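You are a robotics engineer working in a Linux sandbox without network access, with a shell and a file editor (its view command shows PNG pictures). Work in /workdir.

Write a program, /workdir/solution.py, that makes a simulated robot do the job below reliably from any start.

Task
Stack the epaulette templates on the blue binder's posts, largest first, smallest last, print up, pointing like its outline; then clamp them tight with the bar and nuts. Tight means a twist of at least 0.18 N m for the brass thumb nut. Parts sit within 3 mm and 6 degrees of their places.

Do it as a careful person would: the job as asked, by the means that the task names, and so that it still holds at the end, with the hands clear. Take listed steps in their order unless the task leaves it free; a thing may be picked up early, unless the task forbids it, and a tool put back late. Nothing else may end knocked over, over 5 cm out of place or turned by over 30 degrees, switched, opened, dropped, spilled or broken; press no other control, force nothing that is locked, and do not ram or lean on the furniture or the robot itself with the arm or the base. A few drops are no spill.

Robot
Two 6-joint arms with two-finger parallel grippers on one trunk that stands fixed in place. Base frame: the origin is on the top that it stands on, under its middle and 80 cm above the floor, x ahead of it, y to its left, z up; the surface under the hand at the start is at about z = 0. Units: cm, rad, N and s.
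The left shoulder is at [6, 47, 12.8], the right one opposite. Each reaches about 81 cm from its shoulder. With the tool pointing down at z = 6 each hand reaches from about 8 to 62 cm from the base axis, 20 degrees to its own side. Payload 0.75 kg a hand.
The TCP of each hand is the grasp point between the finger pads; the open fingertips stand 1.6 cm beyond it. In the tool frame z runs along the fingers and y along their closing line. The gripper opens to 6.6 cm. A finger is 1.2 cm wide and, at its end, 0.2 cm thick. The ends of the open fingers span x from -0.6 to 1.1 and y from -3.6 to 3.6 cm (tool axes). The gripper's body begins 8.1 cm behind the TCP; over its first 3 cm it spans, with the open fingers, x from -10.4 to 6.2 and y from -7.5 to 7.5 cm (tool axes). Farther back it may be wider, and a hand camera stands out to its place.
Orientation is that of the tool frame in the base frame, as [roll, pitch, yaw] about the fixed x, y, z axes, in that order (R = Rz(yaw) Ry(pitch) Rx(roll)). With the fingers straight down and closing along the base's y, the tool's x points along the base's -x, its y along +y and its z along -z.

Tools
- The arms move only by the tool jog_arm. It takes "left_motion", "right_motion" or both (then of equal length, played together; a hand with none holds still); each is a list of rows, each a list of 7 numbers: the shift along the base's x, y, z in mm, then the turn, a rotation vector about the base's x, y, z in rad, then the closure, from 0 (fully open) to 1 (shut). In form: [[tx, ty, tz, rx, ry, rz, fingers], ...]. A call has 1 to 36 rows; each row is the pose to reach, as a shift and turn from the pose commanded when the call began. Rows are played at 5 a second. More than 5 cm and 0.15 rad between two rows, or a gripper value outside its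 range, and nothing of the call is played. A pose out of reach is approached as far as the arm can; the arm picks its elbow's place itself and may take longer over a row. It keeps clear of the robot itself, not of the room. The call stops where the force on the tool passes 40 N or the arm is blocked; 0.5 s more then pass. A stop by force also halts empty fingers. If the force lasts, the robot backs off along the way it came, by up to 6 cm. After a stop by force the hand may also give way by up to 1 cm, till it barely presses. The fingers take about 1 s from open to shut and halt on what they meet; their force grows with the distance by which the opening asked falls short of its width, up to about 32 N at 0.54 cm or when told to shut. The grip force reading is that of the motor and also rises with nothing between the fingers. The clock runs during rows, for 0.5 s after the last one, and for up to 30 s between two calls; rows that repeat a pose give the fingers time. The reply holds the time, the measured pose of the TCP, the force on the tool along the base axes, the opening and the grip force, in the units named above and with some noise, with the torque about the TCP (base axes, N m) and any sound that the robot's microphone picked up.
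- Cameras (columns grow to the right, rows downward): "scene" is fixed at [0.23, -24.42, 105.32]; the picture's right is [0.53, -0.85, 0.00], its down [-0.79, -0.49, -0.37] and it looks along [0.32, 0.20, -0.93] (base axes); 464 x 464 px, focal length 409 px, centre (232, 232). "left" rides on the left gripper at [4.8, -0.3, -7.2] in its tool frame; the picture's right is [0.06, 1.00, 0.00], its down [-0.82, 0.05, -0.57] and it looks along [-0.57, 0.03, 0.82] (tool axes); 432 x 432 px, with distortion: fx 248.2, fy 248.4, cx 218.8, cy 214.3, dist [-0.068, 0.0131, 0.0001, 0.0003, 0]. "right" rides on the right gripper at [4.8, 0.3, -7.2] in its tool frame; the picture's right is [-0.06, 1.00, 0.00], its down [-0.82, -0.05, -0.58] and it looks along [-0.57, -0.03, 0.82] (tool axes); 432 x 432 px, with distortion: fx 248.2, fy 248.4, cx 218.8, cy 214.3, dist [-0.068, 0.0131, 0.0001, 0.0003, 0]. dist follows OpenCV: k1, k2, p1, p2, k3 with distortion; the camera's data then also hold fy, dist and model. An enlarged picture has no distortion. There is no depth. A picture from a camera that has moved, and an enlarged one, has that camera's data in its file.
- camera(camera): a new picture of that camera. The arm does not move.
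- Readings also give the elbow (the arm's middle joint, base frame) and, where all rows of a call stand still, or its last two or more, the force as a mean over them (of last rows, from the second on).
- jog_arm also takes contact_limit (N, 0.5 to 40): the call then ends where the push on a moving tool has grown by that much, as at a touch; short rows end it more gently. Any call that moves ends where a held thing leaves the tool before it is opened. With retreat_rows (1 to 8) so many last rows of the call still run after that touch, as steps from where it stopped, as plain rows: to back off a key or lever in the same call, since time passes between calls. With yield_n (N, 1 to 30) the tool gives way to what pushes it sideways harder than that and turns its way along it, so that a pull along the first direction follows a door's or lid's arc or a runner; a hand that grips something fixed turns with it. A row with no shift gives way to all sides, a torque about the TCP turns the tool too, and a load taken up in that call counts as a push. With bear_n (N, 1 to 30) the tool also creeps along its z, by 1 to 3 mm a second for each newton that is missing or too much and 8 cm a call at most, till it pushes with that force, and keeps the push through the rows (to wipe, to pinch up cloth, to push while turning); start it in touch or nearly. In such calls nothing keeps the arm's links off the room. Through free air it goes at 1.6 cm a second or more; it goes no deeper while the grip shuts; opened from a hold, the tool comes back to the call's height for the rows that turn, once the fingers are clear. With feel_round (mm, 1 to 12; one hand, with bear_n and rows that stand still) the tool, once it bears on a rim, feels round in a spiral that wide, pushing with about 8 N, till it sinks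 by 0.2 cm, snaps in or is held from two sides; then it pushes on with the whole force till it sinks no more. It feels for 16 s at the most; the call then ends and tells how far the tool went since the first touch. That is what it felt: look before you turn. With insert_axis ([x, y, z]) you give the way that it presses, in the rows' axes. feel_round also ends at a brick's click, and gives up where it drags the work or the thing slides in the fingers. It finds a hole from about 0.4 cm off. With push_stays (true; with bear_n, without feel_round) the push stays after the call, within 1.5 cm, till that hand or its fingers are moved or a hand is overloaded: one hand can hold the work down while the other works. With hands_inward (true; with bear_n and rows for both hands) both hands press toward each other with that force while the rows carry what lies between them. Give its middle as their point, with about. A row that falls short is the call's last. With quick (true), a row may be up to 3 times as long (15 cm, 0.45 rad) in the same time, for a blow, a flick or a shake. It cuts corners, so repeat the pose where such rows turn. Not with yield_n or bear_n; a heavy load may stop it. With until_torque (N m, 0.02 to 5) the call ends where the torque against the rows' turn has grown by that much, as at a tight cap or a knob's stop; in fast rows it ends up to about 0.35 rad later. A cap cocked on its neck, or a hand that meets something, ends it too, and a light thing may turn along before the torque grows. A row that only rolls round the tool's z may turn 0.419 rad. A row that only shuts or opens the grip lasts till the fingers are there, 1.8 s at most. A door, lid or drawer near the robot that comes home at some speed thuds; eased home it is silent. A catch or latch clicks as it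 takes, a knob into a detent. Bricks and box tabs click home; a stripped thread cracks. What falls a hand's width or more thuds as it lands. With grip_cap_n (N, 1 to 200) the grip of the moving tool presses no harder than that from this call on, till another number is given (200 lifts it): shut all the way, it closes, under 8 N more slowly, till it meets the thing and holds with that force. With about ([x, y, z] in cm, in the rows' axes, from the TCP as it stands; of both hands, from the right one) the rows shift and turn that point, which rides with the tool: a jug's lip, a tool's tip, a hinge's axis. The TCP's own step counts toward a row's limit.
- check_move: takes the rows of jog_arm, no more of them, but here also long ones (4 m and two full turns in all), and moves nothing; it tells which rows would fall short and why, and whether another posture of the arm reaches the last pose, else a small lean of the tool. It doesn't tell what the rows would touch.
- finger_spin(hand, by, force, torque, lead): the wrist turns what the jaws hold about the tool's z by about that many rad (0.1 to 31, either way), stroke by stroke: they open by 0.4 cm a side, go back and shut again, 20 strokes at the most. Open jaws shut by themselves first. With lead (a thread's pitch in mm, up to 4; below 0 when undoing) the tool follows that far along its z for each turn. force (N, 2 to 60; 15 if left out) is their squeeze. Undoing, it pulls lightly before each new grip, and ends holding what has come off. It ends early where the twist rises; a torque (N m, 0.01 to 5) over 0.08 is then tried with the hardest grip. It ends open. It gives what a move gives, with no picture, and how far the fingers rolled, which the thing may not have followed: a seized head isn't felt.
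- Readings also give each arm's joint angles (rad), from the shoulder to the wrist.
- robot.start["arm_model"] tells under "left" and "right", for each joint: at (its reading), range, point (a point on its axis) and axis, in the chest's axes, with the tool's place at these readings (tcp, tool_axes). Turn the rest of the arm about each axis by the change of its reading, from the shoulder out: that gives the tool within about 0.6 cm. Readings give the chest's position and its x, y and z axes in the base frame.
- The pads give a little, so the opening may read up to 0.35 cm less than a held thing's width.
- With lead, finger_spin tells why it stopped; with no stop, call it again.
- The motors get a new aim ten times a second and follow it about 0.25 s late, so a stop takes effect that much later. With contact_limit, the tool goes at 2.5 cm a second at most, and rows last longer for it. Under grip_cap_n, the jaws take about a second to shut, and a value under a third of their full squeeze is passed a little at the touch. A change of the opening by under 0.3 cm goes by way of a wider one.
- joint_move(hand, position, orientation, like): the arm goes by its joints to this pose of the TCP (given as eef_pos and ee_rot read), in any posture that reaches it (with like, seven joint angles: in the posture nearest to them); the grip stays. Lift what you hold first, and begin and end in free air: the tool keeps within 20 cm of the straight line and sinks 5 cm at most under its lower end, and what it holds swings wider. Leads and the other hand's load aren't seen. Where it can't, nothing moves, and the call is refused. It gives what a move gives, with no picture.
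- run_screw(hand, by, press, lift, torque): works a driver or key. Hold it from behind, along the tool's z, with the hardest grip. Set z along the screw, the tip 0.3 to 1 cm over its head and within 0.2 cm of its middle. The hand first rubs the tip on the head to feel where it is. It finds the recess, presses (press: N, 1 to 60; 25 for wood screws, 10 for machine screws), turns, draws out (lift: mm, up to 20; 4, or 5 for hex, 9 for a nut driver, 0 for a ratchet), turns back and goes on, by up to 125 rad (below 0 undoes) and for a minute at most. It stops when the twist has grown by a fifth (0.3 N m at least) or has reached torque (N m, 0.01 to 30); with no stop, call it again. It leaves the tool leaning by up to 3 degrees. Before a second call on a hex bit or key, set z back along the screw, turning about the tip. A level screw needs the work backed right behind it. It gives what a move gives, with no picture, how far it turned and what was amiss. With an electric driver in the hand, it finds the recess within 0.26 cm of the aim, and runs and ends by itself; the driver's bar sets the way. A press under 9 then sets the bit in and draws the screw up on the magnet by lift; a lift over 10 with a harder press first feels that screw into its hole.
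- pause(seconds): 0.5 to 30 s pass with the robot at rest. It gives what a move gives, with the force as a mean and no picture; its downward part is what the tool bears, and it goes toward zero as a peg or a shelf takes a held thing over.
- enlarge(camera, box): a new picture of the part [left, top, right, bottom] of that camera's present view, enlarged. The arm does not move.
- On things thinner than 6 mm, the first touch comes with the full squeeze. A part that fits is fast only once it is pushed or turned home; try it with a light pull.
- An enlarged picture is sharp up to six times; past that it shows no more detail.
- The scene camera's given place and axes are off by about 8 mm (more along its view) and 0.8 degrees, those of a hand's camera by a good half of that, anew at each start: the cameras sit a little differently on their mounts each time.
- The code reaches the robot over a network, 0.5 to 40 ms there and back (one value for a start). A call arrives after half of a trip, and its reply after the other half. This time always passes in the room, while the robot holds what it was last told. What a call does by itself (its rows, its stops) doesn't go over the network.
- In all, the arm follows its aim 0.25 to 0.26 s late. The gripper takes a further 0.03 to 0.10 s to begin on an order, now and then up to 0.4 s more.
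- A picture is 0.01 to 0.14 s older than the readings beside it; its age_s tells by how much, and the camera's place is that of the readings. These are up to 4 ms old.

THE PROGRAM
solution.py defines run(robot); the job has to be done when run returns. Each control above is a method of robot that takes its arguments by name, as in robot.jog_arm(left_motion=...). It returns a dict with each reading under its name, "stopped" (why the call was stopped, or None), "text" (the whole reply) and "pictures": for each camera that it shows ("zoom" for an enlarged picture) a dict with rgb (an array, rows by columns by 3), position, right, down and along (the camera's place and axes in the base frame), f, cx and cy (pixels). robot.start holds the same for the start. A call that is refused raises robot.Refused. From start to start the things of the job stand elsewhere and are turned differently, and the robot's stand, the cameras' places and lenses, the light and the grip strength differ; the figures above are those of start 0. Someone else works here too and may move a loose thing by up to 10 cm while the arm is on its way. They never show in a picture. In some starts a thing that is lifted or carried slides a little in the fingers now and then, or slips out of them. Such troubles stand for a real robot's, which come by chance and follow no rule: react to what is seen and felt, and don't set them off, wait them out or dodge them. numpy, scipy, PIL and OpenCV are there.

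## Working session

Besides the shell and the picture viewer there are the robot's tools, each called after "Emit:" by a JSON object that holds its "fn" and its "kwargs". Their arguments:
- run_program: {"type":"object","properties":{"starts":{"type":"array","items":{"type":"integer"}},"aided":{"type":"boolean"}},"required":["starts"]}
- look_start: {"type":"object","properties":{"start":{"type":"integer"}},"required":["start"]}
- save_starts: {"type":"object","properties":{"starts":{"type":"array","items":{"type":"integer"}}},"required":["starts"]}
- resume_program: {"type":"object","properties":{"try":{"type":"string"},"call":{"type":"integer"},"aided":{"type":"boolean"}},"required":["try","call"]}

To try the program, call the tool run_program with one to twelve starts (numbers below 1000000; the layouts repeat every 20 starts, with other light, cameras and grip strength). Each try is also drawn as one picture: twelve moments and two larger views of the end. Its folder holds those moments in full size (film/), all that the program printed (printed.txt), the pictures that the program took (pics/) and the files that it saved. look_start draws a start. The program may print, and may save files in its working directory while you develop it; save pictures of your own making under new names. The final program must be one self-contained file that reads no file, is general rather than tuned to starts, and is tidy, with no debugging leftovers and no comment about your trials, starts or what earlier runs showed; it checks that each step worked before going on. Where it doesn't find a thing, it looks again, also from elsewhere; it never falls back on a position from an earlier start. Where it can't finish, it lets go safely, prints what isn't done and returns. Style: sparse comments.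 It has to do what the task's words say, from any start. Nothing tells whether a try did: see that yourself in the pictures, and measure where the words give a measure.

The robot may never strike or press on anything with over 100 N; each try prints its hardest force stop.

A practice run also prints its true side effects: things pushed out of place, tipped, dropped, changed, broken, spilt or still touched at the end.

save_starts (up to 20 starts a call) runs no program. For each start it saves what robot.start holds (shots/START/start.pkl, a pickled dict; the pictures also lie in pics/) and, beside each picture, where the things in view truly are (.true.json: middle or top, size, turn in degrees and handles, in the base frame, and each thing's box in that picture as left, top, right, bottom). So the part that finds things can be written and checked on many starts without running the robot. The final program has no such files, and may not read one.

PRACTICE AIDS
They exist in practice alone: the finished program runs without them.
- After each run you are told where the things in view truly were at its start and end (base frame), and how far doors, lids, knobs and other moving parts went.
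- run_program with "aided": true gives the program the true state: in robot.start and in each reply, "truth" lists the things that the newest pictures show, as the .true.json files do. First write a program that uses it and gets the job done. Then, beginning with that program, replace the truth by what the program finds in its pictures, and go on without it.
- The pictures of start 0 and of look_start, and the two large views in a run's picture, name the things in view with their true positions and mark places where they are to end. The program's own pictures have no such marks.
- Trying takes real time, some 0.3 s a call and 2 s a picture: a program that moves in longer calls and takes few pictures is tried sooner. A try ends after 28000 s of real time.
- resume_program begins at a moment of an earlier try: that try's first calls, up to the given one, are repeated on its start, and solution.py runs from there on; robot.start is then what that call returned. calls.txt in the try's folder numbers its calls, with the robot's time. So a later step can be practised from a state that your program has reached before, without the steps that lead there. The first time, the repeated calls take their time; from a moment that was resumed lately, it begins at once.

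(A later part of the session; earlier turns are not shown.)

```bash
cd /workdir && cat src/a_head.py src/d_arm.py
```

```text
"""Stack the epaulette templates on the binder's posts and clamp them with the bar and nuts.

Lengths are in cm. A flat part's frame has its origin on the top face, midway between the holes,
with x toward the point and z up.
"""
from collections import Counter
from contextlib import suppress
from copy import copy
from functools import partial
from itertools import product

import cv2
import numpy as np
from scipy.ndimage import gaussian_filter1d, map_coordinates
from scipy.spatial.transform import Rotation

UP = np.array([0.0, 0.0, 1.0])
DOWN = np.diag([-1.0, 1.0, -1.0])

BOARD_Z, PAD_Z, PLATE_Z, POST_Z = 0.9, 1.7, 2.1, 6.9
SHOULDER_Z = 5.1  # Here the posts widen from thread to shaft.
HOLE_X = 3.0
SIZES = ["3XL", "2XL", "XL", "L", "M", "S"]
# The nut is a knurled disc on top of a hub.
NUT_RADIUS, NUT_HEIGHT, NUT_BORE, DISC_HEIGHT, HUB_RADIUS = 1.34, 1.4, 0.4, 0.94, 0.89
NUT_MIDDLE = -NUT_HEIGHT / 2 * UP
# Sideways shifts to try in turn where a part doesn't go on.
SEEKING = 0.15 * np.array([(0, 0), (0, 0), (0, 1), (0, -1), (1, 0), (-1, 0)])


class Trouble(Exception):
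    """A step did not work."""


class Lost(Trouble):
    """A part was not found anywhere."""


class OutOfReach(Trouble):
    """No grasp reaches both a part and its goal."""


def turn(v):
    return cv2.Rodrigues(np.asarray(v, float))[0]


def rotvec(R):
    return Rotation.from_matrix(R).as_rotvec()


def norm(v):
    return float(np.linalg.norm(v))


class Pose:
    def __init__(self, p=(0, 0, 0), R=None):
        self.p = np.array(p, float)
        self.R = np.eye(3) if R is None else R

    def __matmul__(self, other):
        return Pose(self.R @ other.p + self.p, self.R @ other.R)

    def __call__(self, points):
        return np.asarray(points, float) @ self.R.T + self.p

    def inv(self):
        return Pose(-self.R.T @ self.p, self.R.T)

    def raised(self, dz):
        return Pose(self.p + dz * UP, self.R)

    def nudged(self, d):
        """Shifted by d[:3] and turned about its origin by d[3:], in the outer frame's axes."""
        return Pose(self.p + d[:3], turn(d[3:]) @ self.R)

    def minus(self, other):
        return np.r_[self.p - other.p, rotvec(self.R @ other.R.T)]

    @property
    def yaw(self):
        return float(np.arctan2(self.R[1, 0], self.R[0, 0]))

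    @property
    def tilt(self):
        return float(np.arccos(np.clip(self.R[2, 2], -1, 1)))


def level(x, y, z, yaw=0.0):
    return Pose((x, y, z), turn(yaw * UP))


def pointing_down(yaw, lean=0.0):
    """Tool axes with the camera looking toward yaw; leaning brings the camera overhead."""
    return turn(yaw * UP) @ turn((0, lean, 0)) @ DOWN


# ---------------------------------------------------------------- arms

JOINTS = [0, 1, 3, 4, 5, 6]
MAX_SPAN = 58.0
MAX_SAG = 0.05
# How far friction lets each joint trail its command, and how uncertain a small step of it is.
PLAY = np.array([0.004, 0.012, 0.006, 0.003, 0.0025, 0.004])
JERK = np.array([0.0012, 0.003, 0.003, 0.002, 0.002, 0.002])
# Spread of an arm's unknown errors: joint zeros, sag, base pose, camera mount.
ERROR_SPREAD = np.r_[np.radians([0.9, 0.4, 0.4, 2.5, 1.6, 3.2]), [0.003] * 4,
                     [0.35] * 3, [0.004] * 3, 0.38, 0.38, 0.9, [0.007] * 3]


class Arm:
    """One arm: its kinematics with calibrated errors, and moves that allow for joint friction."""

    def __init__(self, robot, side):
        self.robot, self.side, self.sign = robot, side, 1 if side == "left" else -1
        start, model = robot.start, robot.start["arm_model"][side]
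        chest = Pose(start["chest position"], np.array(start["chest axes"], float).T)
        self.zero, self.range = np.array(model["at"])[JOINTS], np.array(model["range"])[JOINTS]
        self.pivots = chest(np.array(model["point"])[JOINTS])
        self.axes = np.array(model["axis"])[JOINTS] @ chest.R.T
        self.axes /= np.linalg.norm(self.axes, axis=1)[:, None]
        self.home = chest @ Pose(model["tcp"], Rotation.from_matrix(np.array(model["tool_axes"]).T).as_matrix())
        self.roll_sign = np.sign(self.axes[5] @ self.home.R[:, 2])
        self.wrist = self.home.inv()(self.pivots[4])
        self.error = np.zeros(len(ERROR_SPREAD))
        self.play, self.lag = PLAY.copy(), np.zeros(6)
        self.closure = 0.0
        self.read(start)
        self.given_mount = self.chain(self.q)[0].inv() @ View(start["pictures"][side]).pose
        self.command, self.sag, self.adrift = self.q.copy(), np.zeros(6), True

    def anchor(self):
        """Gives the command afresh. After a stop it is known only roughly, and a roll would wobble."""
        pose, angles = self.chain(self.command)[0], np.array(self.reply[self.side + "_joint angles"])
        angles[JOINTS] = self.command
        self.call("joint_move", hand=self.side, position=pose.p.tolist(), like=angles.tolist(),
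                  orientation=Rotation.from_matrix(pose.R).as_euler("xyz").tolist())
        self.lag, self.adrift = np.clip(self.command - self.q - self.sag, -self.play, self.play), False

    def call(self, control, **arguments):
        try:
            self.read(getattr(self.robot, control)(**arguments))
        except self.robot.Refused as refusal:
            raise Trouble(f"a move of the {self.side} arm was refused: {refusal}") from None
        return self.reply["stopped"] or ("short of its aim" if "out of reach" in self.reply["text"] else None)

    def chain(self, q):
        """Tool pose and Jacobian of the ideal arm."""
        link, axes, pivots = Pose(), [], []
        for axis, pivot, angle in zip(self.axes, self.pivots, q - self.zero):
            axes.append(link.R @ axis)
            pivots.append(link(pivot))
            R = turn(axis * angle)
            link = link @ Pose(pivot - R @ pivot, R)
        tool = link @ self.home
        return tool, np.r_[np.cross(axes, tool.p - np.array(pivots)).T, np.array(axes).T]

    def true_chain(self, q, error=None):
        error = self.error if error is None else error
        q = q + error[:6]
        q[1:5] += error[6:10] * self.chain(q)[1][2, 1:5] / 30
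        tool, jacobian = self.chain(q)
        return Pose(self.pivots[1]).nudged(error[10:16]) @ Pose(-self.pivots[1]) @ tool, jacobian

    def mount(self, error=None):
        return self.given_mount @ Pose().nudged((self.error if error is None else error)[16:])

    @property
    def tool(self):
        return self.true_chain(self.q)[0]

    @property
    def spin(self):
        """How far the tool is rolled about its z from looking away from the shoulder."""
        return self.q[5] * self.roll_sign

    @property
    def twist(self):
        """The torque that opposes a positive roll."""
        return -self.torque @ self.tool.R[:, 2]

    def facing(self, point, spin, lean=0.0):
        out = point - self.pivots[1]
        return pointing_down(np.arctan2(out[1], out[0]) - spin, lean)

    def solve(self, pose, q, chain=None):
        for _ in range(40):
            tool, jacobian = (chain or self.true_chain)(q)
            miss = pose.minus(tool)
            if np.abs(miss).max() < 2e-5:
                return q
            step = np.linalg.lstsq(jacobian, miss, rcond=1e-5)[0]
            q = q + step * min(1, 0.5 / np.abs(step[:5]).max())
        return None

    def span(self, pose):
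        return norm(pose(self.wrist) - self.pivots[1])

    def posture(self, pose, margin=0.06):
        """Elbow-up joint angles for this tool pose, or None where it is out of reach."""
        if self.span(pose) > MAX_SPAN + 1.5:
            return None
        out = pose(self.wrist) - self.pivots[1]
        q = np.array([np.arctan2(out[1], out[0]) * self.axes[0, 2], 0.2, 1.4, 0, 1.5, 0])
        tool, jacobian = self.true_chain(q)
        q[5] = rotvec(pose.R @ tool.R.T) @ jacobian[3:, 5]
        q = self.solve(pose, q)
        if q is None:
            return None
        q[5] = (q[5] + np.pi) % (2 * np.pi) - np.pi
        return q if np.all((q > self.range[:, 0] + margin) & (q < self.range[:, 1] - margin)) else None

    def reaches(self, *poses):
        return all(self.span(pose) < MAX_SPAN and self.posture(pose, 0.15) is not None for pose in poses)

    def above(self, pose, height):
        """The pose lifted to that height, and drawn toward the shoulder as far as the reach asks."""
        pose = pose.raised(max(height - pose.p[2], 0))
        out = pose(self.wrist) - self.pivots[1]
        excess = norm(out[:2]) - np.sqrt((MAX_SPAN + 1) ** 2 - out[2] ** 2)
        return Pose(pose.p - max(excess, 0) * out * (1, 1, 0) / norm(out[:2]), pose.R)

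    def read(self, reply):
        side = self.side
        tool = Pose(reply[side + "_eef_pos"], Rotation.from_euler("xyz", reply[side + "_ee_rot"]).as_matrix())
        angles = np.array(reply[side + "_joint angles"])[JOINTS]
        q = self.solve(tool, angles, self.chain)
        self.q = angles if q is None else q
        self.force, self.torque = np.array(reply[side + "_force"]), np.array(reply[side + "_torque"])
        self.width, self.reply = reply[side + "_width"], reply

    def motion(self, rows):
        return {self.side + "_motion": [[*(10 * row[:3]).tolist(), *row[3:].tolist(), self.closure] for row in rows]}

    def play_rows(self, rows, command, **options):
        stopped = self.call("jog_arm", **self.motion(rows), **options)
        self.command = self.q + self.sag if stopped else command
        self.adrift |= bool(stopped)
        return stopped

    def clears_body(self, pose):
        """Whether the robot lets the hand come down to the pose, with some room to spare."""
        inward = (self.pivots[1] - pose.p) * (1, 1, 0)
        high = self.posture(self.above(pose, POST_Z + 4))
        low = self.posture(Pose(pose.p + 0.6 * (inward / norm(inward) - UP), pose.R))
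        if high is None or low is None:
            return False
        origin = self.chain(self.command)[0]
        rows = [self.chain(q + self.sag)[0].minus(origin) for q in (*np.linspace(self.q, high, 13)[1:], low)]
        for before, row in zip(rows, rows[1:]):
            if norm((row - before)[3:]) > np.pi:
                row[3:] *= 1 - 2 * np.pi / norm(row[3:])  # The same turn, counted on past half a circle.
        try:
            return "robot's body" not in self.robot.check_move(**self.motion(rows))["text"]
        except self.robot.Refused:
            return True

    def follow(self, path, rest=0, pressing=False, **options):
        """Plays joint angles. Each joint's command leads it by its friction lag, on the side it moves to."""
        start, lag, last, rows = self.q, self.lag.copy(), self.q.copy(), [np.zeros(6)]
        origin = self.chain(self.command)[0]
        for done, q in enumerate(path):
            if len(rows) > 28 or norm(rows[-1][3:]) > 2.6:
                return self.follow(path[:done], **options) or self.follow(path[done:], rest, pressing, **options)
            moves = np.abs(q - last) > 0.0007
            lag[moves] = (np.sign(q - last) * self.play)[moves]
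            last[moves] = q[moves]
            row = self.chain(last + lag + self.sag)[0].minus(origin)
            pieces = int(max(norm((row - rows[-1])[:3]) / 4.8, norm((row - rows[-1])[3:]) / 0.145)) + 1
            rows += list(np.linspace(rows[-1], row, pieces + 1)[1:])
        rows = [0.6 * rows[1], rows[1]] if len(rows) == 2 and rest > 1 else rows[1:]
        stopped = self.play_rows(rows + rows[-1:] * rest, last + lag + self.sag, **options)
        if stopped or pressing:
            self.lag = np.zeros(6) if stopped else lag
            return stopped
        short = np.where(np.abs(last - start) < 0.05, last - self.q, 0)
        if rest > 1 and np.abs(last - start).max() < 0.05 and norm(self.force) < 8:
            learnt = self.play + 0.12 * np.sign(lag) * short * (lag * self.lag < 0)
            self.play = np.clip(learnt, 0.5 * PLAY, 1.8 * PLAY)
        self.lag = np.clip(lag + short, -self.play, self.play)
        self.sag = np.clip(self.command - self.q - self.lag, -MAX_SAG, MAX_SAG)
        return None

    def relax(self):
        """Takes the friction lag out of the command, so that the joints don't creep."""
        self.lag = np.zeros(6)
        self.follow([self.q])

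    def roll(self, angle, step=0.4, rest=0, **options):
        """Turns the tool about its own z, which takes the last joint alone."""
        origin, count = self.chain(self.command)[0], int(abs(angle) / step) + 1
        rows = list(np.outer(np.arange(1, count + 1) / count, np.r_[0, 0, 0, origin.R[:, 2] * angle]))
        command = self.command + np.r_[np.zeros(5), angle * self.roll_sign]
        command = self.solve(origin @ level(0, 0, 0, angle), command, self.chain)
        stopped = self.play_rows(rows + rows[-1:] * rest, command, **options)
        self.lag = np.clip(self.command - self.q - self.sag, -self.play, self.play)
        return stopped

    def line(self, pose, step=3.0):
        """Joint path that takes the tool straight to the pose."""
        goal = self.posture(pose)
        if goal is None:
            raise Trouble(f"the {self.side} hand cannot reach {np.round(pose.p, 1)}")
        here, path = self.tool, []
        d = pose.minus(here)
        turns = [self.chain(q)[0] for q in np.linspace(self.q, goal, 5)]
        swing = sum(norm(b.minus(a)[3:]) for a, b in zip(turns, turns[1:]))
        count = int(max(norm(d[:3]) / step, swing / 0.1)) + 1
        for s in np.arange(1, count + 1) / count:
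            q = self.q + s * (goal - self.q)
            straight = self.solve(Pose(here.p + s * d[:3], self.true_chain(q)[0].R), q)
            path.append(q if straight is None else straight)
        return path

    def move(self, pose, step=3.0, rest=0, **options):
        return self.follow(self.line(pose, step), rest, **options)

    def expect_no(self, stop):
        if stop:
            raise Trouble(f"the {self.side} arm was {stop}")

    def go(self, pose, **options):
        self.expect_no(self.move(pose, **options))

    def step(self, pose, point=(0, 0, 0), weights=(1, 1, 1, 4, 4, 4), within=0.0, pressing=False):
        """A small step toward the pose, by those joints that will bring the tool's point nearest."""
        tool, jacobian = self.true_chain(self.q)
        arm = tool.R @ point
        jacobian = np.r_[jacobian[:3] + np.cross(jacobian[3:].T, arm).T, jacobian[3:]] * np.c_[list(weights)]
        miss = (pose @ Pose(point)).minus(tool @ Pose(point)) * weights
        best, change = norm(miss) ** 2, None
        if norm(miss) < within:
            return False
        for free in map(np.array, product((False, True), repeat=6)):
            dq = np.zeros(6)
            dq[free] = np.linalg.lstsq(jacobian[:, free], miss, rcond=1e-4)[0] if free.any() else 0
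            doubt = free * JERK * np.where(dq * self.lag < 0, 1.5, 1) + 0.05 * np.abs(dq)
            cost = norm(jacobian @ dq - miss) ** 2 + norm(jacobian * doubt) ** 2
            if cost < best - 1e-9:
                best, change = cost, dq
        if change is None:
            return False
        if np.abs(change).max() > 0.06:
            self.go(pose, step=1.0, rest=2, pressing=pressing)
        else:
            self.expect_no(self.follow([self.q + change], 2, pressing))
        return True

    def wiggle(self, pose, shift):
        """Sweeps the tool to either side of the pose, which presses it on something."""
        poses = [Pose(pose.p + s * shift, pose.R) for s in (0.5, 1, 0.5, 0, -0.5, -1, -0.5, 0)]
        self.expect_no(self.follow([self.solve(pose, self.q) for pose in poses], 2, pressing=True))

    def settle(self, pose, within, tries=4, **options):
        for _ in range(tries):
            if not self.step(pose, within=within, **options):
                break
            print("    trim", mm(self.tool.minus(pose)), self.force)  #DBG
            if norm(self.force) > 12:
                break

    def aim_width(self, width):
        """Sets the opening that the fingers take during the next move."""
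        self.closure = float(np.clip(1 - width / 6.6, 0, 1))

    def grip(self, width, rest=1, **options):
        self.aim_width(width)
        return self.roll(0.0, rest=rest, **options)

    def look(self):
        picture = self.robot.camera(camera=self.side)["pictures"][self.side]
        tool = self.tool
        view = View(picture, tool @ self.mount())
        view.hide_fingers(tool, self.width)
        return view


class Calibration:
    """Least-squares estimate of both arms' errors and the binder's pose from pictures."""

    def __init__(self, arms, binder):
        self.arms, self.first = arms, binder
        self.offset, self.sightings = np.zeros(3), []

    def binder(self, offset=None):
        x, y, yaw = self.offset if offset is None else offset
        return self.first.nudged(np.array([x, y, 0, 0, 0, yaw]))

    def loosen(self):
        """Lets the binder have moved since the sightings so far."""
        self.sightings = [(k, lambda error, _, miss=miss, then=self.offset: miss(error, then), whiten)
                          for k, miss, whiten in self.sightings]

    def add_binder(self, arm, view, fit):
        q, seen = arm.q.copy(), view.pose.inv() @ fit.pose

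        def miss(error, offset):
            return (arm.true_chain(q, error)[0] @ arm.mount(error) @ seen).minus(self.binder(offset))

        self.add(arm, miss, fit.covariance + np.diag(np.repeat([0.025, 0.002], 3) ** 2))

    def add_fingers(self, arm, view, fit):
        seen, axes = view.pose.inv() @ fit.pose, np.kron(np.eye(2), fit.pose.R)

        def miss(error, offset):
            return (arm.mount(error) @ seen).minus(Pose())

        self.add(arm, miss, axes.T @ fit.covariance @ axes + np.diag(np.repeat([0.03, 0.01], 3) ** 2))

    def add(self, arm, miss, covariance):
        self.sightings.append((self.arms.index(arm), miss, np.linalg.inv(np.linalg.cholesky(covariance))))
        n = len(ERROR_SPREAD)
        prior = np.diag(np.r_[2.0, 2.0, 0.2, ERROR_SPREAD, ERROR_SPREAD] ** -2.0)
        x = np.concatenate([self.offset] + [a.error for a in self.arms])
        for _ in range(3 if len(self.sightings) < 16 else 1):
            information, pull = prior.copy(), prior @ x
            for k, misses, whiten in self.sightings:
                own = np.r_[0:3, 3 + k * n:3 + (k + 1) * n]
                values = np.array([misses(y[3:], y[:3]) for y in x[own] + 1e-5 * np.eye(n + 4, n + 3, -1)]) @ whiten.T
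                jacobian = (values[1:] - values[0]) / 1e-5
                weight = 1 / max(1.0, norm(values[0]) / 5) if misses is not miss else 1.0
                information[np.ix_(own, own)] += weight * jacobian @ jacobian.T
                pull[own] += weight * jacobian @ values[0]
            x = x - np.linalg.solve(information, pull)
        self.offset = x[:3]
        for k, a in enumerate(self.arms):
            a.error = x[3 + k * n:3 + (k + 1) * n]
```

```bash
cd /workdir && cat src/b_shapes.py src/c_vision.py
```

```text
# ---------------------------------------------------------------- shapes

def polygon_edges(corners, least, step=0.25):
    points, normals = [], []
    for a, b in zip(corners, np.roll(corners, -1, 0)):
        length = norm(b - a)
        d = (b - a) / length
        for s in np.linspace(step, length - step, max(int(length / step) - 1, least)):
            points.append([*(a + s * d), 0])
            normals.append([d[1], -d[0], 0])
    return np.array(points), np.array(normals)


def circle_edges(x, radius, count, z=0.0):
    a = np.arange(count) * 2 * np.pi / count
    normals = np.c_[np.cos(a), np.sin(a), 0 * a]
    return radius * normals + (x, 0, z), normals


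def pentagon(back, shoulder, tip, back_half, shoulder_half):
    return np.array([[back, -back_half], [shoulder, -shoulder_half], [tip, 0],
                     [shoulder, shoulder_half], [back, back_half]])


def rectangle(x, y):
    return np.array([[-x, -y], [x, -y], [x, y], [-x, y]])


def inset(corners, by):
    d = np.roll(corners, -1, 0) - corners
    inward = np.c_[-d[:, 1], d[:, 0]] / np.linalg.norm(d, axis=1)[:, None]
    before = np.roll(inward, 1, 0)
    return corners + by * (inward + before) / (1 + (inward * before).sum(1))[:, None]


class Edges:
    """A model to fit to pictures. Edges fainter than this share of its strong ones don't count."""
    faint, line, shiny = 0.2, 0.0, False


class Shape(Edges):
    """Edge points of a flat face. The colour mix falls along the normals, or peaks on a line that wide."""

    def __init__(self, name, corners, mix, thickness=0.0, hole=0.0, line=0.0, shiny=False, least=0):
        self.name, self.corners, self.mix = name, corners, np.float32(mix)
        self.thickness, self.line, self.shiny = thickness, line, shiny
        self.points, self.normals = polygon_edges(corners, least)
        for x in (-HOLE_X, HOLE_X) if hole else ():
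            points, normals = circle_edges(x, hole, 20)
            self.points, self.normals = np.r_[self.points, points], np.r_[self.normals, -normals]
        self.tangents = np.cross(UP, self.normals)
        self.width = float(np.interp(0, corners[:2, 0], -2 * corners[:2, 1]))
        self.underside = np.c_[corners, np.full(len(corners), -thickness)]
        self.mark = self

    def tone(self, view, pose):
        return view.rgb @ self.mix


class Nut(Edges):
    """The nut's face. It mirrors the light, so any change of colour counts as its edge."""
    name, width, thickness, faint = "thumb nut", 2 * NUT_RADIUS, NUT_HEIGHT, 0.08

    def __init__(self):
        (rim, outward), (bore, inward) = circle_edges(0, NUT_RADIUS, 40), circle_edges(0, NUT_BORE, 24)
        self.points, self.normals = np.r_[rim, bore], np.r_[outward, -inward]
        self.tangents = np.cross(UP, self.normals)
        self.face = np.r_[circle_edges(0, 0.75, 16)[0], circle_edges(0, 1.0, 16)[0]]

    def tone(self, view, pose):
        return 70 * np.log(view.rgb + 25)


class NutBody(Nut):
    """All the edges that a view shows of a nut in that pose."""
    RINGS = [circle_edges(0, NUT_RADIUS, 36), circle_edges(0, NUT_RADIUS, 36, -DISC_HEIGHT),
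             circle_edges(0, NUT_BORE, 28), circle_edges(0, NUT_BORE, 28, -NUT_HEIGHT),
             circle_edges(0, HUB_RADIUS, 20, -NUT_HEIGHT)]
    KNURL = np.concatenate([circle_edges(0, NUT_RADIUS, 40, z)[0] for z in (0.4, -0.25, -0.47, -0.7, -1.75)])
    FLANK = [(NUT_RADIUS, z) for z in (-0.2, -0.4, -0.6, -0.8)] + [(HUB_RADIUS, z) for z in (-1.1, -1.25)]

    def __init__(self, view, pose):
        eye = pose.inv()(view.pose.p)
        edges = [np.c_[points, normals, np.cross(UP, normals)] for points, normals in self.RINGS]
        if norm(eye[:2]) > 0.3 * norm(eye):
            side = np.cross(UP, eye) / norm(eye[:2])
            edges.append([np.r_[r * out + z * UP, out, UP] for r, z in self.FLANK for out in (side, -side)])
        else:
            edges.pop()  # Face on, the hub does not stand out from the disc.
        edges = np.concatenate(edges)
        x, y, z = (edges[:, :3] + np.arange(0.05, 3, 0.1)[:, None, None] * (eye - edges[:, :3]) / norm(eye)).T
        radius = np.where(z > -DISC_HEIGHT, NUT_RADIUS, HUB_RADIUS) - 0.03
        hidden = np.any((z < -0.005) & (z > 0.005 - NUT_HEIGHT) & (np.hypot(x, y) < radius), 1)
        self.points, self.normals, self.tangents = np.hsplit(edges[~hidden], 3)
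        self.facing = self.KNURL[:, :2] @ eye[:2] > 0.4 * NUT_RADIUS * norm(eye)

    def lines(self):
        """Points, tangents and weights for the outline, and for the knurl, which counts against it beyond the disc."""
        knurl = self.KNURL[self.facing]
        weights = np.where((knurl[:, 2] < 0) & (knurl[:, 2] > -DISC_HEIGHT), 1, -1) / 45
        return (self.points, self.tangents, 1 / len(self.points)), (knurl, UP, weights)


def nut_underside(pose):
    return min(pose(points)[:, 2].min() for points, _ in NutBody.RINGS)


def template_shape(k):
    half, side = 6.9 - 0.3 * k, 2.75 - 0.15 * k
    corners = pentagon(-half, half - 1.8, half, side, side - 0.3)
    shape = Shape(f"template {SIZES[k]}", corners, (0, 1, 0), 0.4, 0.45)
    shape.mark = Shape("printed border", inset(corners, 0.305), (-0.6, -0.6, 0), line=0.04, least=28)
    return shape


PLATE = Shape("binder", rectangle(8, 4), (-1, 0, 1))
OUTLINE = Shape("binder outline", pentagon(-7.31, 5.47, 7.25, 3.22, 2.91), (1, 0, 0), line=0.22)
TEMPLATES = [template_shape(k) for k in range(len(SIZES))]
BAR = Shape("clamp bar", rectangle(4.66, 1.275), (-0.5, 0, 1), 0.8, 0.48, shiny=True)
BAR.mark = Shape("bar over the templates", rectangle(4.65, 1.27), (-0.8, 0, 1), 0.8, 0.48, shiny=True)
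NUT = Nut()

TIP_X, TIP_Z, TIP_HALF, TIP_THICKNESS = 0.33, 1.645, 0.5, 0.2
TIP_CORNERS = [(TIP_X + x, 0, TIP_Z) for x in (-TIP_HALF, TIP_HALF)]


def finger_contour(width, side):
    """Corners of a finger as the hand's camera sees it, in the tool frame."""
    corners = np.array([[1.36, 1.31, -1], [0.825, 0.165, TIP_Z], [0.825, 0, TIP_Z],
                        [-0.17, 0, TIP_Z], [-1.09, 0.25, -1]])
    return (corners + (0, width / 2, 0)) * (1, side, 1)


class Fingers(Edges):
    def __init__(self, width):
        points, normals, tangents = [], [], []
        for side in (-1, 1):
            c = finger_contour(width, side)
            for a, b, inward, spots in ((c[0], c[1], (-1, 0, 0), np.linspace(0, 0.9, 12)),
                                        (c[2], c[3], (0, side, 0), np.linspace(0.25, 0.75, 6)),
                                        (c[3], c[4], (0, side, 0), np.linspace(0.1, 1, 12))):
                points += [a + s * (b - a) for s in spots]
                normals += [inward] * len(spots)
                tangents += [(b - a) / norm(b - a)] * len(spots)
        self.points, self.normals, self.tangents = np.array(points), np.array(normals, float), np.array(tangents)

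    def tone(self, view, pose):
        return view.rgb.mean(2)


# ---------------------------------------------------------------- pictures

class Fit:
    def __init__(self, pose, covariance, support, seen):
        self.pose, self.covariance = pose, covariance
        self.support, self.seen = support, seen

    def good(self, support=0.7, seen=0.5):
        return bool(self.support >= support and self.seen >= seen)


class View:
    """A picture with the pose of its camera."""

    def __init__(self, picture, pose=None):
        self.rgb = np.asarray(picture["rgb"], np.float32)
        if pose is None:
            axes = np.array([picture["right"], picture["down"], picture["along"]], float).T
            pose = Pose(picture["position"], Rotation.from_matrix(axes).as_matrix())
        self.pose = pose
        self.focal = np.array([picture["f"], picture.get("fy") or picture["f"]], float)
        self.centre = np.array([picture["cx"], picture["cy"]]) - 0.5
        self.dist = picture["dist"] if picture.get("dist") is not None else np.zeros(5)
        self.clear = np.zeros(self.rgb.shape[:2], np.uint8)
        self.clear[3:-3, 3:-3] = 1

    def within(self, frame):
        """The same picture, with places reckoned in another frame."""
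        view = copy(self)
        view.pose = frame.inv() @ self.pose
        return view

    def project(self, points):
        c = (np.asarray(points, float) - self.pose.p) @ self.pose.R
        xy = np.clip(c[..., :2] / np.maximum(c[..., 2:], 0.1), -2, 2)
        x, y = xy[..., 0], xy[..., 1]
        k1, k2, p1, p2, k3 = self.dist
        r = x * x + y * y
        g = 1 + r * (k1 + r * (k2 + r * k3))
        bent = np.stack([x * g + 2 * p1 * x * y + p2 * (r + 2 * x * x),
                         y * g + p1 * (r + 2 * y * y) + 2 * p2 * x * y], -1)
        return bent * self.focal + self.centre

    def slid_to(self, point, z):
        """The point at height z that the camera sees in the same direction."""
        sight = point - self.pose.p
        return point + sight * (z - point[..., 2:]) / sight[..., 2:]

    def hide(self, points):
        cv2.fillConvexPoly(self.clear, cv2.convexHull(np.round(self.project(points)).astype(np.int32)), 0)

    def hide_fingers(self, tool, width):
        for side in (-1, 1):
            c = finger_contour(width - 0.2, side)
            self.hide(tool(np.r_[c + (0.1, 0, 0), [c[1] + 2.5 * (c[0] - c[1]), c[3] + 4.2 * (c[4] - c[3]),
                                                   (0, 9 * side, -4)]]))

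    def shows(self, uv):
        return map_coordinates(self.clear, [uv[..., 1], uv[..., 0]], order=0) > 0

    def colours(self, points):
        uv = self.project(points)
        uv = uv[self.shows(uv)].astype(np.float32)
        return cv2.remap(self.rgb, uv[None], None, cv2.INTER_LINEAR)[0] if len(uv) else np.zeros((1, 3), np.float32)

    def flatten(self, low, high, z, scale):
        """The plane at height z as a picture (columns along x, rows along y), and where it is in view."""
        x, y = np.meshgrid(np.arange(low[0], high[0], 1 / scale), np.arange(low[1], high[1], 1 / scale))
        uv = self.project(np.dstack([x, y, 0 * x + z])).astype(np.float32)
        shrink = self.focal[0] / norm(self.pose.p - (x.mean(), y.mean(), z)) / scale
        rgb = cv2.GaussianBlur(self.rgb, (0, 0), 0.4 * shrink) if shrink > 1.3 else self.rgb
        return (cv2.remap(rgb, uv[..., 0], uv[..., 1], cv2.INTER_LINEAR, borderMode=cv2.BORDER_REPLICATE),
                cv2.remap(self.clear, uv[..., 0], uv[..., 1], cv2.INTER_NEAREST).astype(np.float32))

    def match(self, shape, centre, reach, heights, yaws, scale=10, count=1):
        """The best (score, pose) pairs for the shape lying level within reach of centre."""
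        size = int(np.linalg.norm(shape.points, axis=1).max() * scale) + 2
        low = np.asarray(centre[:2]) - reach - size / scale
        high = np.asarray(centre[:2]) + reach + (size + 1) / scale
        best, choice, choices = -1.0, 0, []
        for z in heights:
            rgb, clear = self.flatten(low, high, z, scale)
            grey, floor = rgb @ shape.mix, 2 + 0.03 * cv2.blur(rgb.mean(2), (9, 9))
            if shape.line:
                ridge = cv2.GaussianBlur(grey, (0, 0), 1.2) - cv2.GaussianBlur(grey, (0, 0), 3)
                fields = [clear * ridge / (np.abs(ridge) + floor)]
            else:
                grey = cv2.GaussianBlur(grey, (0, 0), 0.9)
                fields = [-cv2.Sobel(grey, cv2.CV_32F, a, 1 - a, scale=0.25) for a in (1, 0)]
                gain = clear / (np.hypot(*fields) + 2 * floor)
                fields = [f * gain for f in fields]
            for yaw in yaws:
                R = turn(yaw * UP)
                col, row = np.round((shape.points @ R.T)[:, :2] * scale + size).astype(int).T
                score = 0
                for field, weights in zip(fields, [1.0] if shape.line else (shape.normals @ R.T).T):
                    kernel = np.zeros((2 * size + 1, 2 * size + 1), np.float32)
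                    np.add.at(kernel, (row, col), weights / len(row))
                    score = score + cv2.matchTemplate(field, kernel, cv2.TM_CCORR)
                choice, best = np.where(score > best, len(choices), choice), np.maximum(score, best)
                choices.append((z, yaw))
        found = []
        for _ in range(count):
            _, top, _, spot = cv2.minMaxLoc(best)
            found.append((top, level(*(low + (np.array(spot) + size) / scale), *choices[choice[spot[::-1]]])))
            cv2.circle(best, spot, int(2.4 * scale), -1.0, -1)
        return found

    def edges(self, grey, points, normals, tangents, reach, line):
        """For each model point the nearby image edge: its place, its normal and its contrast."""
        uv = self.project(points)
        along = self.project(points + 0.01 * tangents) - uv
        along /= np.linalg.norm(along, axis=1)[:, None] + 1e-12
        across = np.c_[along[:, 1], -along[:, 0]]
        stretch = 100 * (across * (self.project(points + 0.01 * normals) - uv)).sum(1)
        across *= np.sign(stretch)[:, None]
        s = np.arange(-reach - 6, reach + 6.01, 0.25)
        spots = uv[:, None, None] + s[:, None, None] * across[:, None, None] \
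            + np.arange(-1, 2)[:, None] * along[:, None, None]
        profiles = np.array([map_coordinates(layer, [spots[..., 1], spots[..., 0]], order=1, mode="nearest").mean(2)
                             for layer in np.atleast_3d(grey).transpose(2, 0, 1)])
        profile = profiles[0]
        if len(profiles) > 1:
            response = np.linalg.norm(gaussian_filter1d(profiles, 3, order=1), axis=0) * 10
        elif line:
            sigma = max(3.5, 2 * line * np.median(np.abs(stretch)))
            smooth, side = gaussian_filter1d(profile, sigma), int(2.6 * sigma)
            ridge = smooth - np.maximum(np.roll(smooth, side, 1), np.roll(smooth, -side, 1))
            response = 2 * np.minimum(-gaussian_filter1d(profile, sigma, order=2) * sigma ** 2, ridge)
        else:
            response = -gaussian_filter1d(profile, 3, order=1) * 10
        before, here, after = response[:, 23:-25], response[:, 24:-24], response[:, 25:-23]
        s = s[24:-24]
        rank = here * (here >= before) * (here > after) / (1 + (s / reach) ** 2)
        i = np.arange(len(uv)), rank.argmax(1)
        offset = s[i[1]] + 0.125 * (before[i] - after[i]) / np.minimum(before[i] - 2 * here[i] + after[i], -1e-6)
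        found = rank[i] > 0
        return uv + (offset * found)[:, None] * across, across, here[i] * found

    def fit(self, shape, guess, slack=(0.5, 0.05), reaches=(6, 4, 2.5, 2)):
        """Pose of the shape from its edges; slack is how far the guess may be off along and about its axes."""
        grey, axes = shape.tone(self, guess), np.kron(np.eye(2), guess.R)
        prior = axes @ np.diag(np.repeat(slack, 6 // len(slack)) ** -2.0) @ axes.T
        pose, usable = guess, np.ones(len(shape.points), bool)
        if shape.shiny:
            sight = guess.inv()(self.pose.p) - shape.points
            usable = (sight * shape.normals).sum(1) < 0.04 * sight[:, 2]
        for reach in reaches:
            shown = self.shows(self.project(pose(shape.points))) & usable
            if shown.sum() < 12:
                return Fit(guess, np.linalg.inv(prior), 0.0, 0.0)
            points = shape.points[shown]
            target, across, contrast = self.edges(grey, pose(points), shape.normals[shown] @ pose.R.T,
                                                  shape.tangents[shown] @ pose.R.T, reach, shape.line)
            sharp = contrast > max(5.0, shape.faint * np.percentile(contrast, 75))

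            def misses(at):
                return ((self.project(at(points)) - target) * across).sum(1)

            for spread in np.geomspace(reach / 2, max(reach / 7, 0.3), 5):
                miss = misses(pose)
                jacobian = np.array([misses(pose.nudged(d)) - miss for d in 1e-4 * np.eye(6)]).T / 1e-4
                weight = sharp / (1 + (miss / spread) ** 2) ** 2 / max(spread, 0.5) ** 2
                information = jacobian.T @ (weight[:, None] * jacobian) + prior
                pull = jacobian.T @ (weight * miss) + prior @ pose.minus(guess)
                pose = pose.nudged(-np.linalg.solve(information, pull))
        support = np.mean(sharp & (np.abs(misses(pose)) < 0.4 * reaches[-1]))
        return Fit(pose, np.linalg.inv(information), float(support), shown.sum() / usable.sum())

    def best_fit(self, shape, guesses, slack, reaches=(7, 4, 2.5, 2), enough=0.93):
        best = None
        for guess in guesses:
            fit = self.fit(shape, guess, slack, reaches)
            if best is None or fit.support * (fit.seen > 0.4) > best.support * (best.seen > 0.4) + 0.02:
                best = fit
            if best.good(enough):
                break
        return best



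class Label:
    """The large print between a template's holes, as one view showed it."""
    HALF, SCALE = np.array([2.2, 1.2]), 16

    def __init__(self, view, pose):
        self.ink = self.sample(view, pose, 0)

    def sample(self, view, pose, margin):
        rgb, clear = view.within(pose).flatten(-self.HALF - margin, self.HALF + margin, 0, self.SCALE)
        light = np.log(cv2.GaussianBlur(rgb.mean(2), (0, 0), 0.8) + 10)
        paper = cv2.GaussianBlur(light * clear, (0, 0), 4) / (cv2.GaussianBlur(clear, (0, 0), 4) + 1e-4)
        return (light - paper) * clear

    def find(self, view, pose, margin):
        """How well the print is seen on a face within margin of the pose, and that face's pose."""
        scores = cv2.matchTemplate(self.sample(view, pose, margin), self.ink, cv2.TM_CCORR_NORMED)
        _, likeness, _, spot = cv2.minMaxLoc(scores)
        return likeness, pose @ Pose((*(np.array(spot) / self.SCALE - margin), 0))
```

```bash
cd /workdir && cat src/e_find.py
```

```text
# ---------------------------------------------------------------- finding things

TABLE_TILES = [(x, y) for x in (22, 50) for y in (6, 34, -22)]
TILE_REACH = 15.0
CLOSE_TILES = [(x, y) for y in (0, 18, -18, 34, -34) for x in (34, 18, 50)]
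ALL_ROUND = np.radians(np.arange(0, 360, 4))
NUT_HEIGHTS = (BOARD_Z + NUT_HEIGHT, NUT_HEIGHT)
NUT_GROUNDS = (0.0, BOARD_Z, PLATE_Z, 3.3, 4.5)
NUT_ATTITUDES = [level(0, 0, 0, yaw) @ Pose(R=turn((0, tilt, 0))) @ Pose(-NUT_MIDDLE)
                 for tilt, count in zip(np.linspace(0, np.pi, 9), (1, 8, 12, 18, 30, 18, 12, 8, 1))
                 for yaw in np.arange(count) * 2 * np.pi / count]


def around(value, spread, count):
    return value + np.linspace(-spread, spread, count)


def match_near(view, shape, guess, reach, heights, yaws):
    """The best score and pose of the shape, parallel to the guess and near it."""
    score, pose = view.within(guess).match(shape, (0, 0), reach, heights, yaws)[0]
    return score, guess @ pose


def identify(view, shapes, guess, heights, slack):
    """Which of the shapes lies near the guess, and its fit. A small one looks like a larger one lying lower."""
    frames = [Pose(view.slid_to(guess.p, z), guess.R) for z in heights]
    fits = []
    for shape in shapes:
        hits = [match_near(view, shape, frame, 1.2, [0], around(0, 0.06, 5)) for frame in frames]
        fits.append(view.fit(shape, max(hits, key=lambda hit: hit[0])[1], slack))
    return max(zip(shapes, fits), key=lambda pair: pair[1].support)


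def fit_askew(view, shape, guess):
    """A flat part that lies near the guess at any slant."""
    frames = [level(*guess.p, guess.yaw) @ Pose(R=turn((roll, pitch, 0)))
              for roll, pitch in product(around(0, 0.6, 5), around(0, 0.5, 5))]
    hits = [match_near(view, shape, frame, 2.0, (-1, 0, 1, 2), around(0, 0.15, 5)) for frame in frames]
    return view.best_fit(shape, [pose for _, pose in sorted(hits, key=lambda hit: -hit[0])[:6]], (0.5, 0.12))


def spot_flat_parts(view, centre, reach, heights=(1.8,), slack=(0.3, 0.3, 0.3, 0.02, 0.02, 0.05)):
    """The (shape, fit) pairs of the templates and the bar that the view shows."""
    guesses = [hit for k in (1, 4) for hit in view.match(TEMPLATES[k], centre, reach, heights, ALL_ROUND, 5, 6)]
    found = []
    for score, pose in sorted(guesses, key=lambda hit: -hit[0]):
        if score > 0.36 and all(norm((pose.p - fit.pose.p)[:2]) > 3.2 for _, fit in found):
            shape, fit = identify(view, TEMPLATES, pose, heights, slack)
            if fit.good(0.6):
                found.append((shape, fit))
    score, pose = view.match(BAR, centre, reach, np.add(heights, 0.4), ALL_ROUND[:45], 7)[0]
    fit = view.fit(BAR, pose, slack)
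    if score > 0.45 and fit.good(0.55):
        found.append((BAR, fit))
    return found


def fit_held(view, shape, pose, may_slide):
    """A flat part between the fingers, where it can have slid along its length and tipped."""
    tips = [Pose((0, 0, z), turn((0, pitch, 0))) for pitch in (0, -0.12, 0.12, -0.25, 0.25) for z in (0, -0.4, 0.4)]
    slides = [Pose((x, 0, 0)) for x in sorted(np.arange(-8, 9) * 0.4, key=abs)]
    for changes in (tips, slides, tips, slides) if may_slide else (tips,):
        fit = view.best_fit(shape.mark, [pose @ change for change in changes], (0.3, 0.08, 0.25, 0.02, 0.1, 0.015),
                            enough=0.88)
        if fit.good(0.88):
            break
        x, _, z, _, pitch, _ = (pose.inv() @ fit.pose).minus(Pose())
        pose = pose @ Pose((x, 0, z), turn((0, pitch, 0)))
    return fit


def peaks(field, low, z, scale, count, least, apart):
    """The places of the highest values in a flattened picture."""
    for _ in range(count):
        _, top, _, spot = cv2.minMaxLoc(field)
        if top > least:
            yield np.r_[low + np.array(spot) / scale, z]
        cv2.circle(field, spot, apart * scale, 0.0, -1)


def dark_spots(view, centre, reach, z, count):
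    """Places on the plane z where something the size of the nut's bore is darker than all round it."""
    scale, low = 8, np.asarray(centre[:2]) - reach - 1
    rgb, clear = view.flatten(low, low + 2 * reach + 2, z, scale)
    light = np.log(cv2.GaussianBlur(rgb.mean(2), (0, 0), 1.0) + 15)
    ring = cv2.circle(np.zeros((13, 13), np.uint8), (6, 6), 6, 1)
    depth = (cv2.erode(light, ring) - light) * cv2.erode(clear, ring) * (cv2.blur(rgb[..., 0], (13, 13)) > 45)
    return peaks(depth, low, z, scale, count, 0.15, 1)


def changed_spots(view, before, centre, reach, z):
    """Places on the plane z where something the size of the nut has come or gone."""
    scale, low = 6, np.asarray(centre[:2]) - reach - 3
    (new, clear), (old, _) = (v.flatten(low, low + 2 * reach + 6, z, scale) for v in (view, before))
    change = cv2.GaussianBlur(np.log((new + 25) / (old + 25)), (0, 0), 0.8)
    change = np.linalg.norm(change - np.median(change, (0, 1)), axis=2)
    points = peaks(cv2.GaussianBlur(change, (0, 0), 0.8 * scale) * clear, low, z, scale, 5, 0.25, 3)
    return [point for point in points if np.abs(point[:2] - centre[:2]).max() < reach]


def fit_nut(view, guesses, slack=(0.4, 0.4, 0.4, 0.003, 0.003, 0.01), shape=NUT):
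    pixels = view.focal[0] / norm(guesses[0].p - view.pose.p)
    return view.best_fit(shape, guesses, slack, np.maximum(pixels * np.array([0.3, 0.2, 0.15, 0.14]), 2), 0.78)


def fit_nut_body(view, pose, shift, tilt):
    return fit_nut(view, [pose], (shift, shift, shift, tilt, tilt, 0.01), NutBody(view, pose))


def grain(rgb, blur, pool, floor):
    """The way that edges run in a picture, as vectors at twice their angle, so that either side may be the lighter."""
    light = cv2.GaussianBlur(70 * np.log(rgb + 25), (0, 0), blur)
    squares = (cv2.Sobel(light, -1, 0, 1) - 1j * cv2.Sobel(light, -1, 1, 0)) ** 2
    sums = cv2.GaussianBlur(np.dstack([part(squares).mean(2) for part in (np.real, np.imag, np.abs)]), (0, 0), pool)
    return sums[..., :2] / (sums[..., 2:] + floor ** 2)


def guess_nut_poses(views, centre, ground, reach=2.0, scale=12):
    """Scored poses of a nut that rests at the height ground, near the centre. On its rim it must show its knurl."""
    size, z = 3 * scale, ground + 1
    low, fields = centre[:2] - reach - 3, []
    for view in views:
        rgb, clear = view.flatten(low, centre[:2] + reach + 3, z, scale)
        fields.append([grain(rgb, *filters) * clear[..., None] for filters in ((0.8, 0.3, 25), (0.4, 1.5, 40))])
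    for attitude in NUT_ATTITUDES:
        pose = Pose((*centre[:2], ground - nut_underside(attitude))) @ attitude
        scores = [0, 0]
        for view, layers in zip(views, fields):
            for k, (points, tangents, weights) in enumerate(NutBody(view, pose).lines()):
                xy, ahead = (view.slid_to(pose(points + d * tangents), z)[:, :2] - centre[:2] for d in (0, 0.01))
                angles = 2 * np.angle((ahead - xy) @ (1, 1j))
                col, row = np.clip(np.round(xy * scale + size).astype(int), 0, 2 * size).T
                kernel = np.zeros((2 * size + 1, 2 * size + 1, 2), np.float32)
                np.add.at(kernel, (row, col), np.c_[weights * np.cos(angles), weights * np.sin(angles)])
                scores[k] += cv2.matchTemplate(layers[k], kernel, cv2.TM_CCORR) / len(views)
        outline, knurl = scores
        _, top, _, spot = cv2.minMaxLoc((outline + 0.5 * knurl) * (knurl > 0.2 if abs(pose.R[2, 2]) < 0.5 else 1))
        yield top, Pose((*(np.array(spot) / scale - reach), 0)) @ pose


def fit_nut_jointly(views, guess):
    """Its support is nil unless each of the views shows a nut there."""
    poses = [fit_nut_body(view, guess, 0.3, 0.15).pose for view in views]
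    sightings = [(view.pose.p, pose(NUT_MIDDLE)) for view, pose in zip(views, poses)]
    pose = Pose(merge(sightings), Rotation.from_matrix([pose.R for pose in poses]).mean().as_matrix()) @ Pose(-NUT_MIDDLE)
    fits = [fit_nut_body(view, pose, 0.03, 0.02) for view in views]
    brass = any(is_brass(view.colours(pose(0.7 * NUT.face - 0.4 * UP))) for view in views)
    shown = brass and all(fit.good(0.45, 0.6) for fit in fits)
    return Fit(pose, None, shown * np.mean([fit.support for fit in fits]), 1.0)


def fit_any_nut(views, point, seen_in):
    """The best fit of a nut, however it lies, near the sight on which one view showed that point."""
    hits = [hit for z in NUT_GROUNDS for hit in guess_nut_poses(views, seen_in.slid_to(point, z + 1), z)]
    best, tried = Fit(Pose(point), None, 0.0, 0.0), Counter()
    for score, pose in sorted(hits, key=lambda hit: -hit[0])[:30]:
        tried[round(pose.tilt, 1)] += 1
        if score > 0.25 and tried[round(pose.tilt, 1)] <= 3:
            fit = fit_nut_jointly(views, pose)
            print("     any", f"{score:.2f}", round(np.degrees(pose.tilt)), pose(NUT_MIDDLE), f"{fit.support:.2f}", round(np.degrees(fit.pose.tilt)), fit.pose(NUT_MIDDLE)) if VERBOSE else 0  #DBG
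            best = fit if fit.support > best.support + 0.03 else best
    return best


def identify_nut(view, bore, heights):
    """The fit of a nut whose bore is seen at this point: level at one of the heights, or else tilted."""
    sight, points = bore - view.pose.p, [view.slid_to(bore, z) for z in heights]
    fit = max((fit_nut(view, [Pose(p)], (0.3, 0.3, 0.02, 0.003, 0.003, 0.01)) for p in points),
              key=lambda fit: fit.support)
    if fit.support < 0.7:
        guesses = [Pose(points[0], turn(tilt * axis)) for tilt in (0.35, 0.8, 1.2) for axis in circle_edges(0, 1, 8)[0]]
        tilted = fit_nut(view, [g for g in guesses if g.R[:, 2] @ sight < -0.35 * norm(sight)], (0.4, 0.2))
        if tilted.support > fit.support + 0.15:
            return tilted
    return fit


def is_brass(colours):
    red, green, blue = np.median(colours, 0)
    return blue < 0.8 * min(red, green) or min(red, green, blue) > 190


def is_nut(view, fit):
    """A fair fit does where the face is evenly shaded."""
    points = fit.pose(NUT.face)
    if not (fit.good(0.55, 0.6) and is_brass(view.colours(points))):
        return False
    light = np.log(view.colours(points).mean(1) + 15)
    plane = np.c_[NUT.face[:, :2], np.ones(len(points))][view.shows(view.project(points))]
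    return fit.support > 0.7 or np.abs(plane @ np.linalg.lstsq(plane, light, rcond=None)[0] - light).mean() < 0.03


def spot_nuts(view, centre, reach, heights=NUT_HEIGHTS):
    bores = [bore for bore in dark_spots(view, centre, reach, np.mean(heights), 6)
             if is_brass(view.colours(NUT.face + bore))]
    return [(NUT, fit) for fit in (identify_nut(view, bore, heights) for bore in bores) if is_nut(view, fit)]


def merge(sightings):
    """The point that best agrees with (camera, point) pairs, each surer across its sight than along it."""
    sights = [(point - camera) / norm(point - camera) for camera, point in sightings]
    weights = [np.eye(3) - 0.97 * np.outer(sight, sight) for sight in sights]
    return np.linalg.solve(sum(weights), sum(w @ point for w, (_, point) in zip(weights, sightings)))


def roughness(view, points):
    """How much edge the picture shows at these points; a bare surface shows little."""
    light = np.log(cv2.GaussianBlur(view.rgb, (0, 0), 1.5) + 40)
    slope = np.hypot(cv2.Sobel(light, -1, 1, 0), cv2.Sobel(light, -1, 0, 1)).mean(2) / 8
    uv = view.project(points)
    return np.where(view.shows(uv), map_coordinates(slope, [uv[..., 1], uv[..., 0]], order=1), 0.01)


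class SceneCamera:
    def __init__(self, robot):
        self.robot = robot
        self.shift = np.zeros(3)
        self.whole = View(robot.start["pictures"]["scene"])

    def look(self):
        self.whole = View(self.robot.camera(camera="scene")["pictures"]["scene"])
        return self.whole

    def enlarge(self, centre, reach):
        """Enlarged view of a square of the table, or None where that is out of the picture."""
        uv = self.whole.project(np.c_[rectangle(reach, reach) + centre[:2], np.ones(4)] - self.shift)
        rows, columns = self.whole.clear.shape
        low, high = np.maximum(uv.min(0), 0), np.minimum(uv.max(0), (columns, rows))
        if np.any(high - low < 24):
            return None
        reply = self.robot.enlarge(camera="scene", box=[int(v) for v in (*low, *high)])
        view = View(reply["pictures"]["zoom"])
        view.pose = Pose(view.pose.p + self.shift, view.pose.R)
        return view
```

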